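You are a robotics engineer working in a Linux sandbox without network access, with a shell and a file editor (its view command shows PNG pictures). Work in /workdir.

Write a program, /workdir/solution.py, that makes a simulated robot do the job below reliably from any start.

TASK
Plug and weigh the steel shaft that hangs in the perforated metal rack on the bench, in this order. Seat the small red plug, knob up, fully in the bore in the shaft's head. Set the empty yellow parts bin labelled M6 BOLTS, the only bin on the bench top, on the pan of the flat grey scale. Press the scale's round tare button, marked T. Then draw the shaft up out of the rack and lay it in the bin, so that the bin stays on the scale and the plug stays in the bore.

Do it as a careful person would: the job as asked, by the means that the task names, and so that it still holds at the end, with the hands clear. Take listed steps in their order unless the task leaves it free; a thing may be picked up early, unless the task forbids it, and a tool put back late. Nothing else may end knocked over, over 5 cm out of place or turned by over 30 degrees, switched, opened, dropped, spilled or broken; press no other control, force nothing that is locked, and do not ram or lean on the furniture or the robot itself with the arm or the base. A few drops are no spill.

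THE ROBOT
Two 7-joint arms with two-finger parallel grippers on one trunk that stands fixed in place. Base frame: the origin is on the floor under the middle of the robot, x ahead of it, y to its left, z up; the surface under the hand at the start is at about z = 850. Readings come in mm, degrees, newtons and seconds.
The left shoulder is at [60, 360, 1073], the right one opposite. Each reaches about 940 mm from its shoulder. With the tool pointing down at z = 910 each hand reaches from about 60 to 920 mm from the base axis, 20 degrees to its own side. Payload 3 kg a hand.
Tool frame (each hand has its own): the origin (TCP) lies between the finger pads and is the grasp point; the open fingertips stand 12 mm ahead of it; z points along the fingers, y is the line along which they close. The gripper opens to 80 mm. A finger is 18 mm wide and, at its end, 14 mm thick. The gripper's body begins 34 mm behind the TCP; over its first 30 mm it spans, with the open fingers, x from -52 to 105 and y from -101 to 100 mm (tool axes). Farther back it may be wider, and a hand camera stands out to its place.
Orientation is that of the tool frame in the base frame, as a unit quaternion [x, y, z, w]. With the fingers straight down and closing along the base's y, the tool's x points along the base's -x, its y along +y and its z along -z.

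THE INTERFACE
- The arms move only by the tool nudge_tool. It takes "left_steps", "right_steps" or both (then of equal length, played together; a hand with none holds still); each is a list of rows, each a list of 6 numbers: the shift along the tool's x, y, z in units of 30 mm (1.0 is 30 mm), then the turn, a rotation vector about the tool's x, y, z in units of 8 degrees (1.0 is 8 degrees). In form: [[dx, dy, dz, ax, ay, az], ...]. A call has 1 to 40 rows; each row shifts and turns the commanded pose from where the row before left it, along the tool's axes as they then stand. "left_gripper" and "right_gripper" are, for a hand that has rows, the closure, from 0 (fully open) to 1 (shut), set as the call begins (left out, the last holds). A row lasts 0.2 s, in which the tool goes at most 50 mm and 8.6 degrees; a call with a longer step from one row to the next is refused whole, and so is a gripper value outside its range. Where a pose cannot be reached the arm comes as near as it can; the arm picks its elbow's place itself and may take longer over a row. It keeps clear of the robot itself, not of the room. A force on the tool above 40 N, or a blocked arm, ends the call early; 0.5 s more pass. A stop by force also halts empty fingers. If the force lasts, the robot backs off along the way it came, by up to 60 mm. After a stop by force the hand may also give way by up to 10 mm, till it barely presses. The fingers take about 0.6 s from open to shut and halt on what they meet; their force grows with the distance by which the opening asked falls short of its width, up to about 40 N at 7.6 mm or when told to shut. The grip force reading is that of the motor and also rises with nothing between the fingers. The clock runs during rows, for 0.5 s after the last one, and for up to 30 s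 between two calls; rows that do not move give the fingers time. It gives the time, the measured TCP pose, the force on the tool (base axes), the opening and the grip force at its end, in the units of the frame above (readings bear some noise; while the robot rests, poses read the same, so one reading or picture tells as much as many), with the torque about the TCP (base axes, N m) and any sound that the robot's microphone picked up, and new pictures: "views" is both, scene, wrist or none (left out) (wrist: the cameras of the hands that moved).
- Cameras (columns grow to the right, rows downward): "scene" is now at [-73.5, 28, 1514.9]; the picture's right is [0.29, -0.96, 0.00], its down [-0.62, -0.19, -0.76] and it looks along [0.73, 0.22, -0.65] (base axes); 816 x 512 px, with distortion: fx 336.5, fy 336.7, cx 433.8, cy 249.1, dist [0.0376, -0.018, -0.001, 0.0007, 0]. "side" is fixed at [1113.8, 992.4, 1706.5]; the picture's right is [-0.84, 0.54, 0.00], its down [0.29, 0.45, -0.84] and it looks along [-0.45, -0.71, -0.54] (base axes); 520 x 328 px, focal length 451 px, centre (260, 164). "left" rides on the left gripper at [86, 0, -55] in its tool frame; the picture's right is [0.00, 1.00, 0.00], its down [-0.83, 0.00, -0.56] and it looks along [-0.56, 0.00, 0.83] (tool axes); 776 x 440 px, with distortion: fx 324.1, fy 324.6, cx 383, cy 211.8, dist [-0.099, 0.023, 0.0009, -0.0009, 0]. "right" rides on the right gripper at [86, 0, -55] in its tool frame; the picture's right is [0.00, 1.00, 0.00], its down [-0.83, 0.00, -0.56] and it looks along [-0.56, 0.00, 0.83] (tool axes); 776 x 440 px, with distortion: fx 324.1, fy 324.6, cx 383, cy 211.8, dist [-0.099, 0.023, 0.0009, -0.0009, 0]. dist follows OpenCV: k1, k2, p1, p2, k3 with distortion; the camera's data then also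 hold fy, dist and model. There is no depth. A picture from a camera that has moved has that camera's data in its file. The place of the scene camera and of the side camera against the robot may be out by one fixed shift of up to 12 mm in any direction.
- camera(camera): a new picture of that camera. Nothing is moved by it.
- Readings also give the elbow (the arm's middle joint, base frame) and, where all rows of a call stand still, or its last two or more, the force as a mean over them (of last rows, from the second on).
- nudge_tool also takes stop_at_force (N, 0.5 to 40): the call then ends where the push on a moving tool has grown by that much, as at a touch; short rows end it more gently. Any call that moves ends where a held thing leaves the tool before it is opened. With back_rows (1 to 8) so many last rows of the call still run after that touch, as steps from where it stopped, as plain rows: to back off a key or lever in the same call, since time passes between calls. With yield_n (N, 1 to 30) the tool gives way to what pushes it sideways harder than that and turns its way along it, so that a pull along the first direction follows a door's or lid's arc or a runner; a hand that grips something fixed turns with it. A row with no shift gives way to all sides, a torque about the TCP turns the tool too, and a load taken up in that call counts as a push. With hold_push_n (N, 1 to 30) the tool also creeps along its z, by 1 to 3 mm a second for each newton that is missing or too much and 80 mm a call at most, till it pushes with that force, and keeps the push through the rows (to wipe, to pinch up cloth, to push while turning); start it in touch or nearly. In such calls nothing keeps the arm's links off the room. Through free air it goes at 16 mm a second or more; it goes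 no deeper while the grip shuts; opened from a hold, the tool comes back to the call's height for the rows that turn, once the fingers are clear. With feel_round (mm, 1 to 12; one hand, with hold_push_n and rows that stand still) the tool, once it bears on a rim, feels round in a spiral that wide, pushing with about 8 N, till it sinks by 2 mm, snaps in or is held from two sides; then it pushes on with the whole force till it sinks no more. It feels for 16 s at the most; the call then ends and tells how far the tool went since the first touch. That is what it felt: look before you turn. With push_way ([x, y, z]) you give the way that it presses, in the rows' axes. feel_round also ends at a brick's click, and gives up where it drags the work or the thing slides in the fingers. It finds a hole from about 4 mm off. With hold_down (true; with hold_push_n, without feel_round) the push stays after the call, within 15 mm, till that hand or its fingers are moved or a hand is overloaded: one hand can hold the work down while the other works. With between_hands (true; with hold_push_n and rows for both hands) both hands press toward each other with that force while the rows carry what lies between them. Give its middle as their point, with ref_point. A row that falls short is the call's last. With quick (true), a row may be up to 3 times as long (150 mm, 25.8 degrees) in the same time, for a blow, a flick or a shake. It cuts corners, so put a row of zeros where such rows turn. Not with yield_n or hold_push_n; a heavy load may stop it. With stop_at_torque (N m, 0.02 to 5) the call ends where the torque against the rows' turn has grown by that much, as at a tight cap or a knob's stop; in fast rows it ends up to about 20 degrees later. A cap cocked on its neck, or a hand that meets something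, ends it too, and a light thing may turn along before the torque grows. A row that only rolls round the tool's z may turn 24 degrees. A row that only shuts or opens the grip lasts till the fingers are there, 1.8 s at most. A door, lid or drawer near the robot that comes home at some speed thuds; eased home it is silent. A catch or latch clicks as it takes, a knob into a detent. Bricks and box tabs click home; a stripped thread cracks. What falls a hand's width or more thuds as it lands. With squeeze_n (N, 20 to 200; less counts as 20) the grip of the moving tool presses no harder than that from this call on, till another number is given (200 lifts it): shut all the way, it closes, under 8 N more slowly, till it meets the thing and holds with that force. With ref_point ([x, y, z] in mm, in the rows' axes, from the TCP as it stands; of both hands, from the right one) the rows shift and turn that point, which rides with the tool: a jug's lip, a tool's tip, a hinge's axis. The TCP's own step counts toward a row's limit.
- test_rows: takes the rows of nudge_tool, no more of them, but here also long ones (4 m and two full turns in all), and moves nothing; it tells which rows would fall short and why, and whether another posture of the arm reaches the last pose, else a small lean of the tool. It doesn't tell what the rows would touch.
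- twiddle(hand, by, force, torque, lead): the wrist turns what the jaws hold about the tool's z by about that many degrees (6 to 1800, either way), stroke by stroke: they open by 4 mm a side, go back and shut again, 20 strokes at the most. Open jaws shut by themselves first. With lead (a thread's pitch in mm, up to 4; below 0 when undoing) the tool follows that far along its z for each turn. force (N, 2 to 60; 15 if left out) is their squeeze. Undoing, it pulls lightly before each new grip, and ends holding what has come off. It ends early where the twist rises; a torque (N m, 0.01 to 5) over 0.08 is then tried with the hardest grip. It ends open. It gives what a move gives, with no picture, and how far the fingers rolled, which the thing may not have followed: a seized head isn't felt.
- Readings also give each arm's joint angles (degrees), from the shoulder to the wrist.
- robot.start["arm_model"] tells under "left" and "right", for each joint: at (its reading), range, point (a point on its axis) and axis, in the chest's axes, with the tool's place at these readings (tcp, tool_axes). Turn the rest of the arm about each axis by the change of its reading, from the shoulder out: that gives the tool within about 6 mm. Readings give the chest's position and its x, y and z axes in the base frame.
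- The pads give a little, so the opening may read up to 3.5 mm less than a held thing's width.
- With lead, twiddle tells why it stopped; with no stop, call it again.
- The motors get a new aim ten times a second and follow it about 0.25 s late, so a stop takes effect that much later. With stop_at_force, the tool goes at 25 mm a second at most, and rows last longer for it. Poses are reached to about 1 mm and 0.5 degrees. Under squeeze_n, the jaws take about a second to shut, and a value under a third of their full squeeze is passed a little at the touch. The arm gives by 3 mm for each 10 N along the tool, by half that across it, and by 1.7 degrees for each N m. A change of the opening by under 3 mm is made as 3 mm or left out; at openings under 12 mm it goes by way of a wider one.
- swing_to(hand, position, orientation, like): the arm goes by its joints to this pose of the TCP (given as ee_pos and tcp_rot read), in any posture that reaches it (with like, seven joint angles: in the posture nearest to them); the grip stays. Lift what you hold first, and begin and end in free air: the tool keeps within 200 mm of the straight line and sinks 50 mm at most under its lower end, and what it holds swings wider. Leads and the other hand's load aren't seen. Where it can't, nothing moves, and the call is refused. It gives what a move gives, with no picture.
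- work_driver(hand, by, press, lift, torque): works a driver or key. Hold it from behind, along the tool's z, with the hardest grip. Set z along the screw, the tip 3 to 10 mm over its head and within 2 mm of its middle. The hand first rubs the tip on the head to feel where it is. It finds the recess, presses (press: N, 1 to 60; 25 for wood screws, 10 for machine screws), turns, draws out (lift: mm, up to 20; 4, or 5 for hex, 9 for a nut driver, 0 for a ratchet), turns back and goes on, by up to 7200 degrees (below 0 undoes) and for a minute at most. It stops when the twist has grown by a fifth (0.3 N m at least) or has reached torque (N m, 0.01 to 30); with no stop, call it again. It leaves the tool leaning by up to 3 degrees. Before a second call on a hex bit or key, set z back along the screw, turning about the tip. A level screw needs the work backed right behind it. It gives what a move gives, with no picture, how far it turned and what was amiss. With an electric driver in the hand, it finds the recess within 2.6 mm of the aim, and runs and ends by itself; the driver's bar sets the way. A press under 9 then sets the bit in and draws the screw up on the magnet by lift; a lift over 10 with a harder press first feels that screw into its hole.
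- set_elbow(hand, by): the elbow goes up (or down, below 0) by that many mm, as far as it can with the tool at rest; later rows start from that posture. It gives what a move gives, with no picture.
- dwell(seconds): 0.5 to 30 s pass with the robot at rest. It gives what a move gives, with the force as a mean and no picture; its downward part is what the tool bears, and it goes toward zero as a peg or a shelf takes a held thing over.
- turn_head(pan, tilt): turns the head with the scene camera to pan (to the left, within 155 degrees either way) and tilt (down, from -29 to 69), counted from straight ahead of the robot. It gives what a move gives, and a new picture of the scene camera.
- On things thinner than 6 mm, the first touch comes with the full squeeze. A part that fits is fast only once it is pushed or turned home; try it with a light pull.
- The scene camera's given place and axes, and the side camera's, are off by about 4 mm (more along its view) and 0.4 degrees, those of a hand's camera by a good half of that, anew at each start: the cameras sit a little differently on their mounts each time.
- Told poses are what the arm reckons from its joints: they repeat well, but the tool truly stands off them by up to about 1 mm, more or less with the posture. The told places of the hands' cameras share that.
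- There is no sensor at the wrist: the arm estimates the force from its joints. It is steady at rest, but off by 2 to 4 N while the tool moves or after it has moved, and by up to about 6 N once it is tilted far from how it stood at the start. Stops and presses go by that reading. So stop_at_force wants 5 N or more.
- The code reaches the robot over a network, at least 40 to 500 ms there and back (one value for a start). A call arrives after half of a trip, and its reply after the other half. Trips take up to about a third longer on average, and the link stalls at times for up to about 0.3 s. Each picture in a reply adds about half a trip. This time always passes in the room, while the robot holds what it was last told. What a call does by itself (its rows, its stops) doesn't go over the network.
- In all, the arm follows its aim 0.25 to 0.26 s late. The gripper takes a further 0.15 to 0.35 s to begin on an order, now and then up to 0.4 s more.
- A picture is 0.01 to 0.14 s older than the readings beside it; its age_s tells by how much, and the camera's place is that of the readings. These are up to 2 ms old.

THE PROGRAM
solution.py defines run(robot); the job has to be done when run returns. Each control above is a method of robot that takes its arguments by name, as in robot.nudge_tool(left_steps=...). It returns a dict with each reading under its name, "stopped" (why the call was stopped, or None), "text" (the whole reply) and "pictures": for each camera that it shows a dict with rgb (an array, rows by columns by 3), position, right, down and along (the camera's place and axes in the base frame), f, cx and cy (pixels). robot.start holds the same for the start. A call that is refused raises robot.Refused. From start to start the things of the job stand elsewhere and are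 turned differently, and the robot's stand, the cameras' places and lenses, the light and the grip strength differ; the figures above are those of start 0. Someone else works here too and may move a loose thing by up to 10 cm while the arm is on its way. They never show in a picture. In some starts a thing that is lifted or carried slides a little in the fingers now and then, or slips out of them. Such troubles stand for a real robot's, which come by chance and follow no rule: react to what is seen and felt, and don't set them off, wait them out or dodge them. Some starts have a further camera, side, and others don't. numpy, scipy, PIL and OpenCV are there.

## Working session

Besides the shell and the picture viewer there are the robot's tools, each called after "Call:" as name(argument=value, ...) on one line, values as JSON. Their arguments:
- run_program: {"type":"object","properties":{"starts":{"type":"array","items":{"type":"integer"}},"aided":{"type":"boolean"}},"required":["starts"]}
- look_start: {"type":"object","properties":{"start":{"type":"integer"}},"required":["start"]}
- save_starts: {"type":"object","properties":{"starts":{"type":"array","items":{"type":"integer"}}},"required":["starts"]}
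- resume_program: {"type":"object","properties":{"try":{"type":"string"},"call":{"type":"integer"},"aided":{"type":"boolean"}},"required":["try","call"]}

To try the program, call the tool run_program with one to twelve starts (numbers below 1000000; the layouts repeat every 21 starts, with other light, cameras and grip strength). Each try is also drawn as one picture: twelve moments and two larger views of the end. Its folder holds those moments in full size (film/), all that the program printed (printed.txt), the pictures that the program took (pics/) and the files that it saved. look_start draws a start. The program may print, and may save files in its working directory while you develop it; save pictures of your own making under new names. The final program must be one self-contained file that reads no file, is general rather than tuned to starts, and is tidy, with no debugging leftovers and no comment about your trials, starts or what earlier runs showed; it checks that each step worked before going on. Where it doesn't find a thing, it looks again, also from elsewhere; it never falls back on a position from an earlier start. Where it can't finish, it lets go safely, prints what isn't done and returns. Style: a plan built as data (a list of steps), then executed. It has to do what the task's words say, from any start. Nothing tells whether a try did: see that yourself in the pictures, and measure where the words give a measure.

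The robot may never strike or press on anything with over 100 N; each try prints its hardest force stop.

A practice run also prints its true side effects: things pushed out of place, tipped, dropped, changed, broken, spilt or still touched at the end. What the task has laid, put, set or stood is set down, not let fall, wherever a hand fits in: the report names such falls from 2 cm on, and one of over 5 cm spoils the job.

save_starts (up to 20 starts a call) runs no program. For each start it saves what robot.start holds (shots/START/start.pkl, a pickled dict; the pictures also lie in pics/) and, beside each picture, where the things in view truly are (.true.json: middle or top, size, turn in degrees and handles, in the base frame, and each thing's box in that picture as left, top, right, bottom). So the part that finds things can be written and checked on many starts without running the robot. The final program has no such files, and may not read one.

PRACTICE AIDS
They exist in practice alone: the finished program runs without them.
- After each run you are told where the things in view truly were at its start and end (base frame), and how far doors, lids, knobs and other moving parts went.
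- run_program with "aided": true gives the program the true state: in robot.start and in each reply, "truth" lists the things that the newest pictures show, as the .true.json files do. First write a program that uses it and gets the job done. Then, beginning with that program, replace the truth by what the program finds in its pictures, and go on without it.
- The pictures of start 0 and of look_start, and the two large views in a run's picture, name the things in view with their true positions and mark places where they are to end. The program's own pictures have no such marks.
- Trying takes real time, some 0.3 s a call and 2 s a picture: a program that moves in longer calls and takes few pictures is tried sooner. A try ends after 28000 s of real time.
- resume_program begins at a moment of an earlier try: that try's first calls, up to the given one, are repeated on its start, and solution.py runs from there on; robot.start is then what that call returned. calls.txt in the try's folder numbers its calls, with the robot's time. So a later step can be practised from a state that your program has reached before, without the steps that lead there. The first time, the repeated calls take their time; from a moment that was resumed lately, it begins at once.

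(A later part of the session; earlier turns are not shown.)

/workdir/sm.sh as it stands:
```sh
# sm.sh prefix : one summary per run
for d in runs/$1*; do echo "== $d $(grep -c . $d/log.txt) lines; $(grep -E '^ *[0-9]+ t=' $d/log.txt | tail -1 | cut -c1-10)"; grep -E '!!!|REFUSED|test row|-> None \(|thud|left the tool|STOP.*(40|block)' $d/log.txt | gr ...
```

Call:
run_program(starts=[36,57,64,78,85,99])

```text
start 36: the program ran to its end; ended at 174 s after 100 calls; force stops 0; side effects: none; picture: runs/031_start36/film.png
truly, at the start (base frame, mm): red bore plug middle [378.0, -870.0, 867.0], turned -86.0 degrees; shaft bore at A4 top [550.0, -368.0, 999.0], turned -90.0 degrees; yellow parts bin middle [381.0, -145.0, 893.0], turned -170.0 degrees; kitchen scale pan top [373.0, -580.0, 868.0], turned -90.0 degrees; kitchen scale tare button middle [269.0, -635.0, 869.0], slid to -0.0 (shut 0.0, open 2.0); steel shaft middle [550.0, -368.0, 948.0], turned -16.0 degrees; clamp wedge bolt middle [720.0, -10.0, 1138.0], slid to 0.0 (shut 0.0, open 72.0); red sealing clamp middle [791.0, 100.0, 1232.0], turned to 100.0 degrees (shut 0.0, open 100.0)
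truly, at the end (base frame, mm): red bore plug middle [372.0, -480.0, 899.0], turned 16.0 degrees; shaft bore at A4 top [372.0, -520.0, 895.0], turned -2.0 degrees; yellow parts bin middle [380.0, -580.0, 911.0], turned -180.0 degrees; kitchen scale pan top [373.0, -580.0, 868.0], turned -90.0 degrees; kitchen scale tare button middle [269.0, -635.0, 869.0], slid to -0.0 (shut 0.0, open 2.0); steel shaft middle [371.0, -571.0, 889.0], turned 9.0 degrees
truly, parts that move: kitchen scale tare button slides from 0 (shut) to 2 (open) mm: -0 at the start, -0 to 1.7 on the way, -0 at the end; clamp wedge bolt slides from 0 (shut) to 72 (open) mm: 0 at the start, 0 to 0 on the way, 0 at the end; red sealing clamp turns from 0 (shut) to 100 (open) degrees: 100 at the start, 100 to 100 on the way, 100 at the end; right bench drawer slides from 0 (shut) to 340 (open) mm: 0 at the start, 0 to 0 on the way, 0 at the end; leak tester start button slides from 0 (shut) to 4 (open) mm: -0 at the start, -0 to -0 on the way, -0 at the end; leak tester power switch turns from 0 (shut) to 90 (open) degrees: 0 at the start, 0 to 0 on the way, 0 at the end; left bench drawer slides from 0 (shut) to 340 (open) mm: 0 at the start, 0 to 0 on the way, 0 at the end
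Done.

start 57: the program ran to its end; ended at 180 s after 101 calls; force stops 0; side effects: none; picture: runs/031_start57/film.png
truly, at the start (base frame, mm): red bore plug middle [378.0, -870.0, 867.0], turned -86.0 degrees; shaft bore at A4 top [550.0, -368.0, 999.0], turned -90.0 degrees; yellow parts bin middle [381.0, -145.0, 893.0], turned -170.0 degrees; kitchen scale pan top [373.0, -580.0, 868.0], turned -90.0 degrees; kitchen scale tare button middle [269.0, -635.0, 869.0], slid to -0.0 (shut 0.0, open 2.0); steel shaft middle [550.0, -368.0, 948.0], turned -16.0 degrees; clamp wedge bolt middle [720.0, -10.0, 1138.0], slid to 0.0 (shut 0.0, open 72.0); kitchen scale middle [355.0, -580.0, 859.0], turned -90.0 degrees; red sealing clamp middle [791.0, 100.0, 1232.0], turned to 100.0 degrees (shut 0.0, open 100.0)
truly, at the end (base frame, mm): red bore plug middle [378.0, -489.0, 899.0], turned 19.0 degrees; shaft bore at A4 top [377.0, -530.0, 895.0], turned -3.0 degrees; yellow parts bin middle [383.0, -590.0, 911.0], turned -179.0 degrees; kitchen scale pan top [373.0, -580.0, 868.0], turned -90.0 degrees; kitchen scale tare button middle [269.0, -635.0, 869.0], slid to -0.0 (shut 0.0, open 2.0); steel shaft middle [376.0, -580.0, 889.0], turned 8.0 degrees
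truly, parts that move: kitchen scale tare button slides from 0 (shut) to 2 (open) mm: -0 at the start, -0 to 1.6 on the way, -0 at the end; clamp wedge bolt slides from 0 (shut) to 72 (open) mm: 0 at the start, 0 to 0 on the way, 0 at the end; red sealing clamp turns from 0 (shut) to 100 (open) degrees: 100 at the start, 100 to 100 on the way, 100 at the end; right bench drawer slides from 0 (shut) to 340 (open) mm: 0 at the start, 0 to 0 on the way, 0 at the end; leak tester start button slides from 0 (shut) to 4 (open) mm: -0 at the start, -0 to -0 on the way, -0 at the end; leak tester power switch turns from 0 (shut) to 90 (open) degrees: 0 at the start, 0 to 0 on the way, 0 at the end; left bench drawer slides from 0 (shut) to 340 (open) mm: 0 at the start, 0 to 0 on the way, 0 at the end
Done.

start 64: the program ran to its end; ended at 170 s after 97 calls; force stops 0; side effects: none; picture: runs/031_start64/film.png
truly, at the start (base frame, mm): red bore plug middle [459.0, -862.0, 867.0], turned 50.0 degrees; shaft bore at A4 top [550.0, -368.0, 999.0], turned -90.0 degrees; yellow parts bin middle [350.0, -124.0, 893.0], turned -71.0 degrees; kitchen scale pan top [373.0, -580.0, 868.0], turned -90.0 degrees; kitchen scale tare button middle [269.0, -635.0, 869.0], slid to -0.0 (shut 0.0, open 2.0); steel shaft middle [550.0, -368.0, 948.0], turned -16.0 degrees; clamp wedge bolt middle [720.0, -10.0, 1138.0], slid to 0.0 (shut 0.0, open 72.0); red sealing clamp middle [791.0, 100.0, 1232.0], turned to 100.0 degrees (shut 0.0, open 100.0); leak tester start button middle [510.0, 128.0, 886.0], slid to -0.0 (shut 0.0, open 4.0)
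truly, at the end (base frame, mm): red bore plug middle [380.0, -492.0, 899.0], turned -178.0 degrees; shaft bore at A4 top [379.0, -533.0, 895.0], turned -2.0 degrees; yellow parts bin middle [385.0, -586.0, 911.0], turned -179.0 degrees; kitchen scale pan top [373.0, -580.0, 868.0], turned -90.0 degrees; kitchen scale tare button middle [269.0, -635.0, 869.0], slid to -0.0 (shut 0.0, open 2.0); steel shaft middle [379.0, -583.0, 889.0], turned 9.0 degrees
truly, parts that move: kitchen scale tare button slides from 0 (shut) to 2 (open) mm: -0 at the start, -0 to 1.6 on the way, -0 at the end; clamp wedge bolt slides from 0 (shut) to 72 (open) mm: 0 at the start, 0 to 0 on the way, 0 at the end; red sealing clamp turns from 0 (shut) to 100 (open) degrees: 100 at the start, 100 to 100 on the way, 100 at the end; leak tester start button slides from 0 (shut) to 4 (open) mm: -0 at the start, -0 to -0 on the way, -0 at the end; right bench drawer slides from 0 (shut) to 340 (open) mm: 0 at the start, 0 to 0 on the way, 0 at the end; leak tester power switch turns from 0 (shut) to 90 (open) degrees: 0 at the start, 0 to 0 on the way, 0 at the end; left bench drawer slides from 0 (shut) to 340 (open) mm: 0 at the start, 0 to 0 on the way, 0 at the end
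Done.

start 78: the program ran to its end; ended at 174 s after 98 calls; force stops 0; side effects: none; picture: runs/031_start78/film.png
truly, at the start (base frame, mm): red bore plug middle [378.0, -870.0, 867.0], turned -86.0 degrees; shaft bore at A4 top [550.0, -368.0, 999.0], turned -90.0 degrees; yellow parts bin middle [381.0, -145.0, 893.0], turned -170.0 degrees; kitchen scale pan top [373.0, -580.0, 868.0], turned -90.0 degrees; kitchen scale tare button middle [269.0, -635.0, 869.0], slid to -0.0 (shut 0.0, open 2.0); steel shaft middle [550.0, -368.0, 948.0], turned -16.0 degrees; clamp wedge bolt middle [720.0, -10.0, 1138.0], slid to 0.0 (shut 0.0, open 72.0); kitchen scale middle [355.0, -580.0, 859.0], turned -90.0 degrees; red sealing clamp middle [791.0, 100.0, 1232.0], turned to 100.0 degrees (shut 0.0, open 100.0); leak tester start button middle [510.0, 128.0, 886.0], slid to -0.0 (shut 0.0, open 4.0)
truly, at the end (base frame, mm): red bore plug middle [374.0, -483.0, 899.0], turned 17.0 degrees; shaft bore at A4 top [374.0, -524.0, 895.0], turned -2.0 degrees; yellow parts bin middle [381.0, -584.0, 911.0], turned -180.0 degrees; kitchen scale pan top [373.0, -580.0, 868.0], turned -90.0 degrees; kitchen scale tare button middle [269.0, -635.0, 869.0], slid to -0.0 (shut 0.0, open 2.0); steel shaft middle [373.0, -575.0, 889.0], turned 9.0 degrees
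truly, parts that move: kitchen scale tare button slides from 0 (shut) to 2 (open) mm: -0 at the start, -0 to 1.7 on the way, -0 at the end; clamp wedge bolt slides from 0 (shut) to 72 (open) mm: 0 at the start, 0 to 0 on the way, 0 at the end; red sealing clamp turns from 0 (shut) to 100 (open) degrees: 100 at the start, 100 to 100 on the way, 100 at the end; leak tester start button slides from 0 (shut) to 4 (open) mm: -0 at the start, -0 to -0 on the way, -0 at the end; right bench drawer slides from 0 (shut) to 340 (open) mm: 0 at the start, 0 to 0 on the way, 0 at the end; leak tester power switch turns from 0 (shut) to 90 (open) degrees: 0 at the start, 0 to 0 on the way, 0 at the end; left bench drawer slides from 0 (shut) to 340 (open) mm: 0 at the start, 0 to 0 on the way, 0 at the end
Done.

start 85: the program ran to its end; ended at 168 s after 97 calls; force stops 0; side effects: none; picture: runs/031_start85/film.png
truly, at the start (base frame, mm): red bore plug middle [459.0, -862.0, 867.0], turned 50.0 degrees; shaft bore at A4 top [550.0, -368.0, 999.0], turned -90.0 degrees; yellow parts bin middle [350.0, -124.0, 893.0], turned -71.0 degrees; kitchen scale pan top [373.0, -580.0, 868.0], turned -90.0 degrees; kitchen scale tare button middle [269.0, -635.0, 869.0], slid to -0.0 (shut 0.0, open 2.0); steel shaft middle [550.0, -368.0, 948.0], turned -16.0 degrees; clamp wedge bolt middle [720.0, -10.0, 1138.0], slid to 0.0 (shut 0.0, open 72.0); kitchen scale middle [355.0, -580.0, 859.0], turned -90.0 degrees; red sealing clamp middle [791.0, 100.0, 1232.0], turned to 100.0 degrees (shut 0.0, open 100.0)
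truly, at the end (base frame, mm): red bore plug middle [378.0, -482.0, 899.0], turned -177.0 degrees; shaft bore at A4 top [378.0, -523.0, 895.0], turned -2.0 degrees; yellow parts bin middle [384.0, -580.0, 911.0], turned -179.0 degrees; kitchen scale pan top [373.0, -580.0, 868.0], turned -90.0 degrees; kitchen scale tare button middle [269.0, -635.0, 869.0], slid to -0.0 (shut 0.0, open 2.0); steel shaft middle [378.0, -573.0, 889.0], turned 10.0 degrees
truly, parts that move: kitchen scale tare button slides from 0 (shut) to 2 (open) mm: -0 at the start, -0 to 1.5 on the way, -0 at the end; clamp wedge bolt slides from 0 (shut) to 72 (open) mm: 0 at the start, 0 to 0 on the way, 0 at the end; red sealing clamp turns from 0 (shut) to 100 (open) degrees: 100 at the start, 100 to 100 on the way, 100 at the end; right bench drawer slides from 0 (shut) to 340 (open) mm: 0 at the start, 0 to 0 on the way, 0 at the end; leak tester start button slides from 0 (shut) to 4 (open) mm: -0 at the start, -0 to -0 on the way, -0 at the end; leak tester power switch turns from 0 (shut) to 90 (open) degrees: 0 at the start, 0 to 0 on the way, 0 at the end; left bench drawer slides from 0 (shut) to 340 (open) mm: 0 at the start, 0 to 0 on the way, 0 at the end
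Done.

start 99: the program ran to its end; ended at 194 s after 100 calls; force stops 0; side effects: none; picture: runs/031_start99/film.png
truly, at the start (base frame, mm): red bore plug middle [378.0, -870.0, 867.0], turned -86.0 degrees; shaft bore at A4 top [550.0, -368.0, 999.0], turned -90.0 degrees; yellow parts bin middle [381.0, -145.0, 893.0], turned -170.0 degrees; kitchen scale pan top [373.0, -580.0, 868.0], turned -90.0 degrees; kitchen scale tare button middle [269.0, -635.0, 869.0], slid to -0.0 (shut 0.0, open 2.0); steel shaft middle [550.0, -368.0, 948.0], turned -16.0 degrees; clamp wedge bolt middle [720.0, -10.0, 1138.0], slid to 0.0 (shut 0.0, open 72.0); red sealing clamp middle [791.0, 100.0, 1232.0], turned to 100.0 degrees (shut 0.0, open 100.0); kitchen scale middle [355.0, -580.0, 859.0], turned -90.0 degrees; leak tester start button middle [510.0, 128.0, 886.0], slid to -0.0 (shut 0.0, open 4.0)
truly, at the end (base frame, mm): red bore plug middle [367.0, -494.0, 899.0], turned 16.0 degrees; shaft bore at A4 top [368.0, -534.0, 895.0], turned -1.0 degrees; yellow parts bin middle [380.0, -586.0, 911.0], turned -179.0 degrees; kitchen scale pan top [373.0, -580.0, 868.0], turned -90.0 degrees; kitchen scale tare button middle [269.0, -635.0, 869.0], slid to -0.0 (shut 0.0, open 2.0); steel shaft middle [369.0, -585.0, 889.0], turned 11.0 degrees
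truly, parts that move: kitchen scale tare button slides from 0 (shut) to 2 (open) mm: -0 at the start, -0 to 1.7 on the way, -0 at the end; clamp wedge bolt slides from 0 (shut) to 72 (open) mm: 0 at the start, 0 to 0 on the way, 0 at the end; red sealing clamp turns from 0 (shut) to 100 (open) degrees: 100 at the start, 100 to 100 on the way, 100 at the end; leak tester start button slides from 0 (shut) to 4 (open) mm: -0 at the start, -0 to -0 on the way, -0 at the end; right bench drawer slides from 0 (shut) to 340 (open) mm: 0 at the start, 0 to 0 on the way, 0 at the end; leak tester power switch turns from 0 (shut) to 90 (open) degrees: 0 at the start, 0 to 0 on the way, 0 at the end; left bench drawer slides from 0 (shut) to 340 (open) mm: 0 at the start, 0 to 0 on the way, 0 at the end
Done.
```

```bash
cd /workdir && sh sm.sh 031; grep -c REFUSED runs/031*/log.txt; cat src/2_vision.py
```

```text
== runs/031_start36 142 lines; 100 t=174 
== runs/031_start57 143 lines; 101 t=180 
== runs/031_start64 138 lines;  97 t=170 
== runs/031_start78 139 lines;  98 t=174 
== runs/031_start85 139 lines;  97 t=168 
== runs/031_start99 142 lines; 100 t=194 
runs/031_start36/log.txt:0
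runs/031_start57/log.txt:0
runs/031_start64/log.txt:0
runs/031_start78/log.txt:0
runs/031_start85/log.txt:0
runs/031_start99/log.txt:0
# -------------------------------------------------------------------- vision

Blob = namedtuple("Blob", "middle area rim")
Fit = namedtuple("Fit", "pose share")


class Picture:
    """A white-balanced picture with the camera that took it."""

    def __init__(self, data):
        rgb = np.asarray(data["rgb"], np.float32)
        sample = rgb[::4, ::4].reshape(-1, 3) + 1
        bright = sample.max(1)
        grey = sample[(sample.min(1) > 0.7 * bright) & (bright > 50) & (bright < 240)]
        cast = np.median(grey / grey[:, 1:2], axis=0) if len(grey) > 200 else np.ones(3)
        self.rgb = (rgb / cast).astype(np.float32)
        self.size = np.array(rgb.shape[1::-1])
        u, _, vt = np.linalg.svd(np.array([data["right"], data["down"], data["along"]], float).T)
        self.pose = Pose(np.array(data["position"], float), u @ vt)
        self.f = data["f"]
        self.lens = np.array([[self.f, 0, data["cx"]], [0, data.get("fy", self.f), data["cy"]], [0, 0, 1]])
        self.dist = np.array(data.get("dist", np.zeros(5)), float)
        self.field = length(self.flat([[0, 0]])) * 1.15

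    def flat(self, pixels):
        """Pixels as points on the undistorted image plane at unit distance."""
        pixels = np.asarray(pixels, float).reshape(-1, 1, 2)
        return cv2.undistortPointsIter(pixels, self.lens, self.dist, None, None, (3, 30, 1e-9))[:, 0]

    def project(self, points):
        local = self.pose.local(points)
        return local[..., :2] / np.maximum(local[..., 2:], 1.0)

    def pixels(self, points):
        x, y = np.moveaxis(self.project(points), -1, 0)
        k1, k2, p1, p2, k3 = self.dist
        square = x * x + y * y
        stretch = 1 + square * (k1 + square * (k2 + square * k3))
        bent = np.stack([x * stretch + 2 * p1 * x * y + p2 * (square + 2 * x * x),
                         y * stretch + 2 * p2 * x * y + p1 * (square + 2 * y * y)], -1)
        return np.where(square[..., None] < self.field ** 2, bent * np.diag(self.lens)[:2] + self.lens[:2, 2], -99)

    def shows(self, points):
        pixels = self.pixels(points)
        return ((pixels > 3) & (pixels < self.size - 4)).all(-1)

    def on_level(self, pixels, z):
        """Where the rays through these pixels meet a level plane."""
        flat = self.flat(pixels)
        rays = np.c_[flat, np.ones(len(flat))] @ self.pose.axes.T
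        return self.pose.at + rays * ((z - self.pose.at[2]) / np.minimum(rays[:, 2:], -1e-3))

    def grain(self, point):
        """The width of a pixel at a point."""
        return max(self.pose.local(point)[2], 1.0) / self.f

    def from_above(self, frame, half, cell):
        """The plane of a frame as a map: its colours, and the point of each cell."""
        x, y = np.meshgrid(*(np.arange(-round(h / cell), round(h / cell) + 1) * cell for h in half), indexing="ij")
        points = frame.place(np.stack([x, y, 0 * x], -1))
        blur = 0.5 * cell / self.grain(frame.at)
        source = cv2.GaussianBlur(self.rgb, (0, 0), blur) if blur > 0.6 else self.rgb
        where = self.pixels(points).astype(np.float32)
        return cv2.remap(source, where[..., 0], where[..., 1], cv2.INTER_LINEAR, borderMode=cv2.BORDER_REPLICATE), points

    def blobs(self, mask, least):
        """The patches of a mask, largest first, each with its rim away from the picture's border."""
        found = []
        fine = cv2.resize(mask.astype(np.uint8), None, fx=2, fy=2, interpolation=cv2.INTER_NEAREST)
        for contour in cv2.findContours(fine, cv2.RETR_EXTERNAL, cv2.CHAIN_APPROX_NONE)[0]:
            moments = cv2.moments(contour)
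            if moments["m00"] >= 4 * least:
                rim = contour[::max(1, len(contour) // 240), 0] / 2 - 0.25
                middle = np.array([moments["m10"], moments["m01"]]) / moments["m00"] / 2 - 0.25
                found.append(Blob(middle, moments["m00"] / 4, rim[((rim > 1) & (rim < self.size - 2)).all(1)]))
        return sorted((blob for blob in found if len(blob.rim) > 7), key=lambda blob: -blob.area)

    def red_blobs(self):
        r, g, b = cv2.split(cv2.GaussianBlur(self.rgb, (0, 0), 0.6))
        excess = (r - g - 6) * (g - b < 0.17 * r)       # holds up in glare
        ratio = excess / (r + g + 1)                    # holds up in shade
        count, patches = cv2.connectedComponents(np.uint8(ratio > 0.12))
        usual_excess, usual_ratio = (np.asarray(ndimage.median(measure, patches, range(count)))[patches]
                                     for measure in (excess, ratio))
        return self.blobs((usual_ratio > 0.2) & ((excess > 0.55 * usual_excess) | (ratio > 0.55 * usual_ratio)), 15)

    def yellow_blobs(self):
        r, g, b = cv2.split(cv2.GaussianBlur(self.rgb, (0, 0), 0.6))
        mask = (g - b > 0.3 * (g + b) + 6) & (g > 0.55 * r) & (g < 1.05 * r)
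        return self.blobs(cv2.morphologyEx(mask.astype(np.uint8), cv2.MORPH_OPEN, np.ones((3, 3))), 400)

    def outside(self, flat, solids):
        """How many pixels each image point lies outside the outline of some convex solids."""
        distances = []
        for solid in solids:
            corners = self.project(solid)
            hull = corners[cv2.convexHull(corners.astype(np.float32), returnPoints=False)[:, 0]]
            edges = np.roll(hull, -1, 0) - hull
            normals = edges[:, ::-1] * [1, -1] / (np.linalg.norm(edges, axis=1, keepdims=True) + 1e-12)
            distances.append((flat @ normals.T - (hull * normals).sum(1)).max(1))
        return np.min(distances, 0) * self.f

    def fit(self, rim, solids, posed, guess, doubt):
        """Move solids till their outline follows a rim, of which a part may be an occluder's edge.

        `posed` makes a pose of the unknowns, which start at `guess` and may be off by `doubt`."""
        flat, doubt = self.flat(rim), np.asarray(doubt, float)

        def errors(change):
            pose = posed(*(guess + change * doubt))
            return self.outside(flat, [pose.place(solid) for solid in solids])

        def costs(change, slack):
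            off = errors(change)
            soft = np.where(off > 0, 2 * slack, slack)
            return np.r_[np.sign(off) * soft * np.sqrt(np.log1p((off / soft) ** 2)), 2 * change]

        change = np.zeros(len(doubt))
        for slack in (10.0, 3.0, 1.0):
            change = least_squares(costs, change, args=(slack,), method="lm", max_nfev=120, xtol=1e-3, ftol=1e-3).x
        return Fit(posed(*(guess + change * doubt)), float(np.mean(np.exp(-(errors(change) / 2) ** 2))))


def best_pose(fits, least):
    best = max(fits, key=lambda fit: fit.share, default=None)
    return best.pose if best and best.share > least else None


def offsets(reach, cell):
    """The place of each cell of a square map against its middle one."""
    count = round(reach / cell)
    return np.stack(np.mgrid[-count:count + 1, -count:count + 1], -1) * cell


def contrast(channel, inside, outside, noise):
    """For each cell of a map, how far a patch there stands out from its surround, against the scatter in both."""
    means, scatter = [], noise ** 2
    for patch in (inside, outside):
        mean, square = (cv2.filter2D(np.float32(channel ** power), -1, np.float32(patch / patch.sum())) for power in (1, 2))
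        means.append(mean)
        scatter = scatter + np.maximum(square - mean ** 2, 0)
    return np.maximum(means[0] - means[1], 0) / np.sqrt(scatter)


def ring_edges(image, radius):
    """For each cell of a map, how well the edges around it follow a circle (radius in cells)."""
    shade = np.log(image.mean(2) + 20)
    slope = cv2.Sobel(shade, cv2.CV_32F, 1, 0) + 1j * cv2.Sobel(shade, cv2.CV_32F, 0, 1)
    edges = slope ** 2 / (abs(slope) ** 2 + 0.06)
    y, x = np.mgrid[-math.ceil(radius) - 2:math.ceil(radius) + 3, -math.ceil(radius) - 2:math.ceil(radius) + 3]
    weight = np.exp(-(np.hypot(x, y) - radius) ** 2 / 1.5)
    ring = weight * np.exp(2j * np.arctan2(y, x)) / weight.sum()
    return (cv2.filter2D(np.float32(edges.real), -1, np.float32(ring.real))
            + cv2.filter2D(np.float32(edges.imag), -1, np.float32(ring.imag)))


def darker_than_round(image, inner, outer):
    """For each cell of a map, how much darker a disc is there than the ring round it, on every side."""
    shade = np.log(image.mean(2) + 20)
    y, x = np.mgrid[-math.ceil(outer):math.ceil(outer) + 1, -math.ceil(outer):math.ceil(outer) + 1]
    radius = np.hypot(x, y)
    ring = (radius > (inner + outer) / 2) & (radius <= outer)
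    patches = [radius <= inner] + [ring & (side > radius / 2) for side in (x, -x, y, -y)]
    disc, *sides = (cv2.filter2D(shade, -1, np.float32(patch / patch.sum())) for patch in patches)
    return np.min(sides, 0) - disc


def find_rack(picture):
    """The rack's top plate, by its lattice of round holes; x leads away from the robot."""
    cell = 3.0
    image, points = picture.from_above(level(800, 0, RACK_TOP), (600, 900), cell)
    rings = cv2.GaussianBlur(ring_edges(image, HOLE_RADIUS / cell) * picture.shows(points), (0, 0), 0.8)
    rings = np.float32(np.minimum(rings, 0.3))
    fits = []
    for yaw in range(-45, 46):
        holes = np.round((RACK_HOLES @ turn(Z, yaw).T)[:, :2] / cell).astype(int)
        score = sum(np.roll(rings, -hole, (0, 1)) for hole in holes) / len(holes)
        fits.append(Fit(level(*points.reshape(-1, 3)[score.argmax()], yaw), score.max()))
    rack = best_pose(fits, 0.2)
    return rack if rack and picture.shows(rack.place(RACK_HOLES * [1.7, 1.4, 0])).all() else None


def likely_heads(picture, rack):
    """The places above the rack's holes, those first that look most like a bore in a bright head."""
    cell = 2.0
    image, points = picture.from_above(rack.shifted(Z * (HEAD_TOP - RACK_TOP)), RACK_HALF, cell)
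    rings = ring_edges(image, BORE_RADIUS / cell) + ring_edges(image, HEAD_RADIUS / cell)
    score = darker_than_round(image, 10 / cell, HEAD_RADIUS / cell) * np.maximum(rings, 0.02)
    places = rack.place(RACK_HOLES + Z * (HEAD_TOP - RACK_TOP))
    return sorted(places, key=lambda place: -score[np.linalg.norm(points - place, axis=-1) < 10].max())


def find_bore(picture, near, within):
    """The middle of the dark bore in the shaft's bright head, from a close view."""
    image, points = picture.from_above(level(*near[:2], HEAD_TOP - 1), (within + 25, within + 25), 1.0)
    shade, radius = image.mean(2), np.linalg.norm(offsets(20, 1.0), axis=-1)
    score = contrast(-np.log(shade + 20), abs(radius - 11) < 1.5, abs(radius - 17) < 2, 0.15)
    score *= picture.shows(points) & (np.linalg.norm(points - near, axis=-1) < within)
    cell = np.array(np.unravel_index(score.argmax(), score.shape))
    rays, radii = round_solid(0, 0, 1)[:32, :2], np.arange(10, 18, 0.1)
    profiles = ndimage.map_coordinates(shade, np.moveaxis(cell + rays[:, None] * radii[:, None], -1, 0))
    rim = rays * radii[np.gradient(profiles, axis=1).argmax(1), None]
    circle = least_squares(lambda c: np.linalg.norm(rim - c[:2], axis=1) - c[2], [0, 0, BORE_RADIUS],
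                           loss="cauchy", f_scale=0.4)
    if score.max() < 1.8 or abs(circle.x[2] - BORE_RADIUS) > 1.5 or np.median(abs(circle.fun)) > 0.65:
        return None
    return level(*(points[tuple(cell)][:2] + circle.x[:2]), HEAD_TOP)


def find_scale(picture, area, half, least):
    """The scale, by its pale green display and the dark button beside it, in a part of the bench."""
    cell = float(np.clip(0.7 * picture.grain(area.at), 1.0, 2.0))
    image, points = picture.from_above(level(*area.at[:2], PAN_TOP + 1, area.yaw), half, cell)
    r, g, b = cv2.split(cv2.GaussianBlur(image, (0, 0), 1 / cell))
    greenness = (g - np.maximum(r, b)) / (g + 10)
    grid = offsets(45, cell)
    radius = np.linalg.norm(grid, axis=-1)
    dark = contrast(-np.log(g + 20), abs(radius - 6.5) < 2, abs(radius - 14) < 2.5, 0.05) * picture.shows(points)
    best, display, button = least, None, None
    for yaw in range(-60, 61, 4):
        depth = (DISPLAY_HALF - abs(grid @ turn(Z, yaw)[:2, :2])).min(-1)
        panel = contrast(greenness, depth > 1, abs(depth + 4.5) < 2.5, 0.01)
        offset = turn(Z, yaw) @ (BUTTON_AT - DISPLAY_AT)
        score = panel * np.roll(dark, -np.round(offset[:2] / cell).astype(int), (0, 1))
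        if score.max() > best:
            best, spot = score.max(), points.reshape(-1, 3)[score.argmax()]
            display, button = (points.reshape(-1, 3)[(sign * (np.linalg.norm(points - near, axis=-1) < 7)).argmax()]
                               for sign, near in ((panel, spot), (dark, spot + area.axes @ offset)))
    if display is None:
        return None
    axes = turn(Z, heading(display - button) - 90)
    return Pose(np.r_[(button - axes @ BUTTON_AT)[:2], PAN_TOP], axes)


def text_width(picture, scale):
    """How wide the writing on the scale's display is; None if the display is out of sight."""
    image, points = picture.from_above(Pose(scale.place(DISPLAY_AT), scale.axes), DISPLAY_HALF - 3, 0.5)
    shade = cv2.GaussianBlur(image.mean(2), (0, 0), 1.0)
    inked = np.flatnonzero((shade < 0.68 * np.percentile(shade, 70)).sum(0) > 3)
    return (inked[-1] - inked[0]) * 0.5 if len(inked) and picture.shows(points).all() else None


def convex_part(rim):
    """A rim without the bays that things in front cut into it."""
    hull = cv2.convexHull(np.float32(rim))
    return rim[[cv2.pointPolygonTest(hull, point.tolist(), True) < 2.5 for point in rim]]


def find_bin(picture, floor, known=None):
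    """The bin standing anywhere in the picture; `floor` gives the height of what lies under a point.

    Where both ends could be the lip, it is taken to point the way it was known to."""
    fits = []
    for blob in picture.yellow_blobs()[:3]:
        middle, rim = picture.on_level(blob.middle, BENCH + BIN_HIGH / 2)[0], convex_part(blob.rim)
        if 0.5 < blob.area * picture.grain(middle) ** 2 / (BIN_LONG * BIN_WIDE) < 2.5:
            fits += [picture.fit(rim, [BIN_SOLID], level, [*middle[:2], floor(middle), yaw], [60, 60, 1, 60])
                     for yaw in range(0, 360, 45)]
    if known:
        fits = [Fit(pose, share + 0.03 * pose.axes[:, 0] @ known.axes[:, 0]) for pose, share in fits]
    pose = best_pose(fits, 0.65)
    return pose and level(*pose.at[:2], floor(pose.at), pose.yaw)


def refit_bin(picture, known):
    """The bin near where it was, from a view that may show only a part of it."""
    pose = best_pose([picture.fit(convex_part(blob.rim), [BIN_SOLID], level, [*known.at, known.yaw], [10, 10, 1, 5])
                      for blob in picture.yellow_blobs()[:1]], 0.55)
    return pose and level(*pose.at[:2], known.at[2], pose.yaw)


def resting_plug(x, y, z, yaw, lean):
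    """A plug on a surface, with the middle of its flange over x, y and its knob leaning toward yaw."""
    axes = turn(Z, yaw) @ turn(Y, lean)
    lowest = min((solid @ axes[2]).min() for solid in PLUG_SOLIDS)
    return Pose(np.r_[[x, y] - PLUG_WAIST * axes[:2, 2], z - lowest], axes)


def red_blobs_near(picture, point, within, areas=(300, 1700)):
    """The red patches of about the plug's size that are seen in line with a point, nearest first."""
    grain = picture.grain(point)
    found = [(length(picture.flat(blob.middle)[0] - picture.project(point)) * picture.f * grain, blob)
             for blob in picture.red_blobs() if areas[0] < blob.area * grain ** 2 < areas[1]]
    return [blob for distance, blob in sorted(found, key=lambda pair: pair[0]) if distance < within]


def find_loose_plug(picture, near, within, floor):
    """The plug, standing or lying, from a close view; `floor` gives the height of what lies under a point."""
    for blob in red_blobs_near(picture, near + 17 * Z, within):
        z = floor(picture.on_level(blob.middle, near[2] + 17)[0])
        x, y, _ = picture.on_level(blob.middle, z + 17)[0]
        standing = picture.fit(blob.rim, PLUG_SOLIDS, level, [x, y, z, 0], [10, 10, 2, 1])
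        lying = (picture.fit(blob.rim, PLUG_SOLIDS, partial(resting_plug, lean=lean), [x, y, z, yaw], [10, 10, 2, 60])
                 for lean in (ON_STEM, ON_KNOB) for yaw in range(0, 360, 60))
        pose = standing.pose if standing.share > 0.85 else best_pose([standing, *lying], 0.55)
        if pose:
            return resting_plug(*pose.place(PLUG_WAIST * Z)[:2], z, pose.yaw, pose.lean)
    return None


def find_seated_plug(picture, bore):
    """The plug with its stem out of sight in the hanging shaft."""
    seat = bore - STEM[1] * Z
    pose = best_pose([picture.fit(blob.rim, PLUG_SOLIDS[:2], level, [*seat, 0], [5, 5, 2, 1])
                      for blob in red_blobs_near(picture, bore, 25)], 0.6)
    return level(*pose.at[:2], seat[2]) if pose and abs(pose.at[2] - seat[2]) < 11 else None


def shows_laid_plug(picture, bin_pose):
    """Whether, seen from above, just the knob and the edge of the flange show near the bin's lip."""
    for blob in picture.red_blobs():
        point = picture.on_level(blob.middle, bin_pose.at[2] + WALL + HEAD_RADIUS)[0]
        x, y, _ = bin_pose.local(point)
        if 70 < x < BIN_LONG / 2 and abs(y) < BIN_WIDE / 2 and 60 < blob.area * picture.grain(point) ** 2 < 450:
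            return True
    return False


def find_held_plug(picture, tool, hold):
    """The plug between the fingers, where `hold` is the tool's pose in its frame as it was gripped."""
    def posed(x, y, z, pitch):
        return tool.then(Pose(np.zeros(3), turn(Y, pitch))).then(hold.inverse()).shifted([x, y, z])

    fingers = [tool.place(finger) for finger in SHUT_FINGERS]
    rims = [blob.rim[picture.outside(picture.flat(blob.rim), fingers) > 6]
            for blob in red_blobs_near(picture, posed(0, 0, 0, 0).place(Z * PLUG_WAIST), 25)]
    return best_pose([picture.fit(rim, PLUG_SOLIDS, posed, np.zeros(4), [4, 4, 0.5, 1.5])
                      for rim in rims if len(rim) > 20], 0.4)
```

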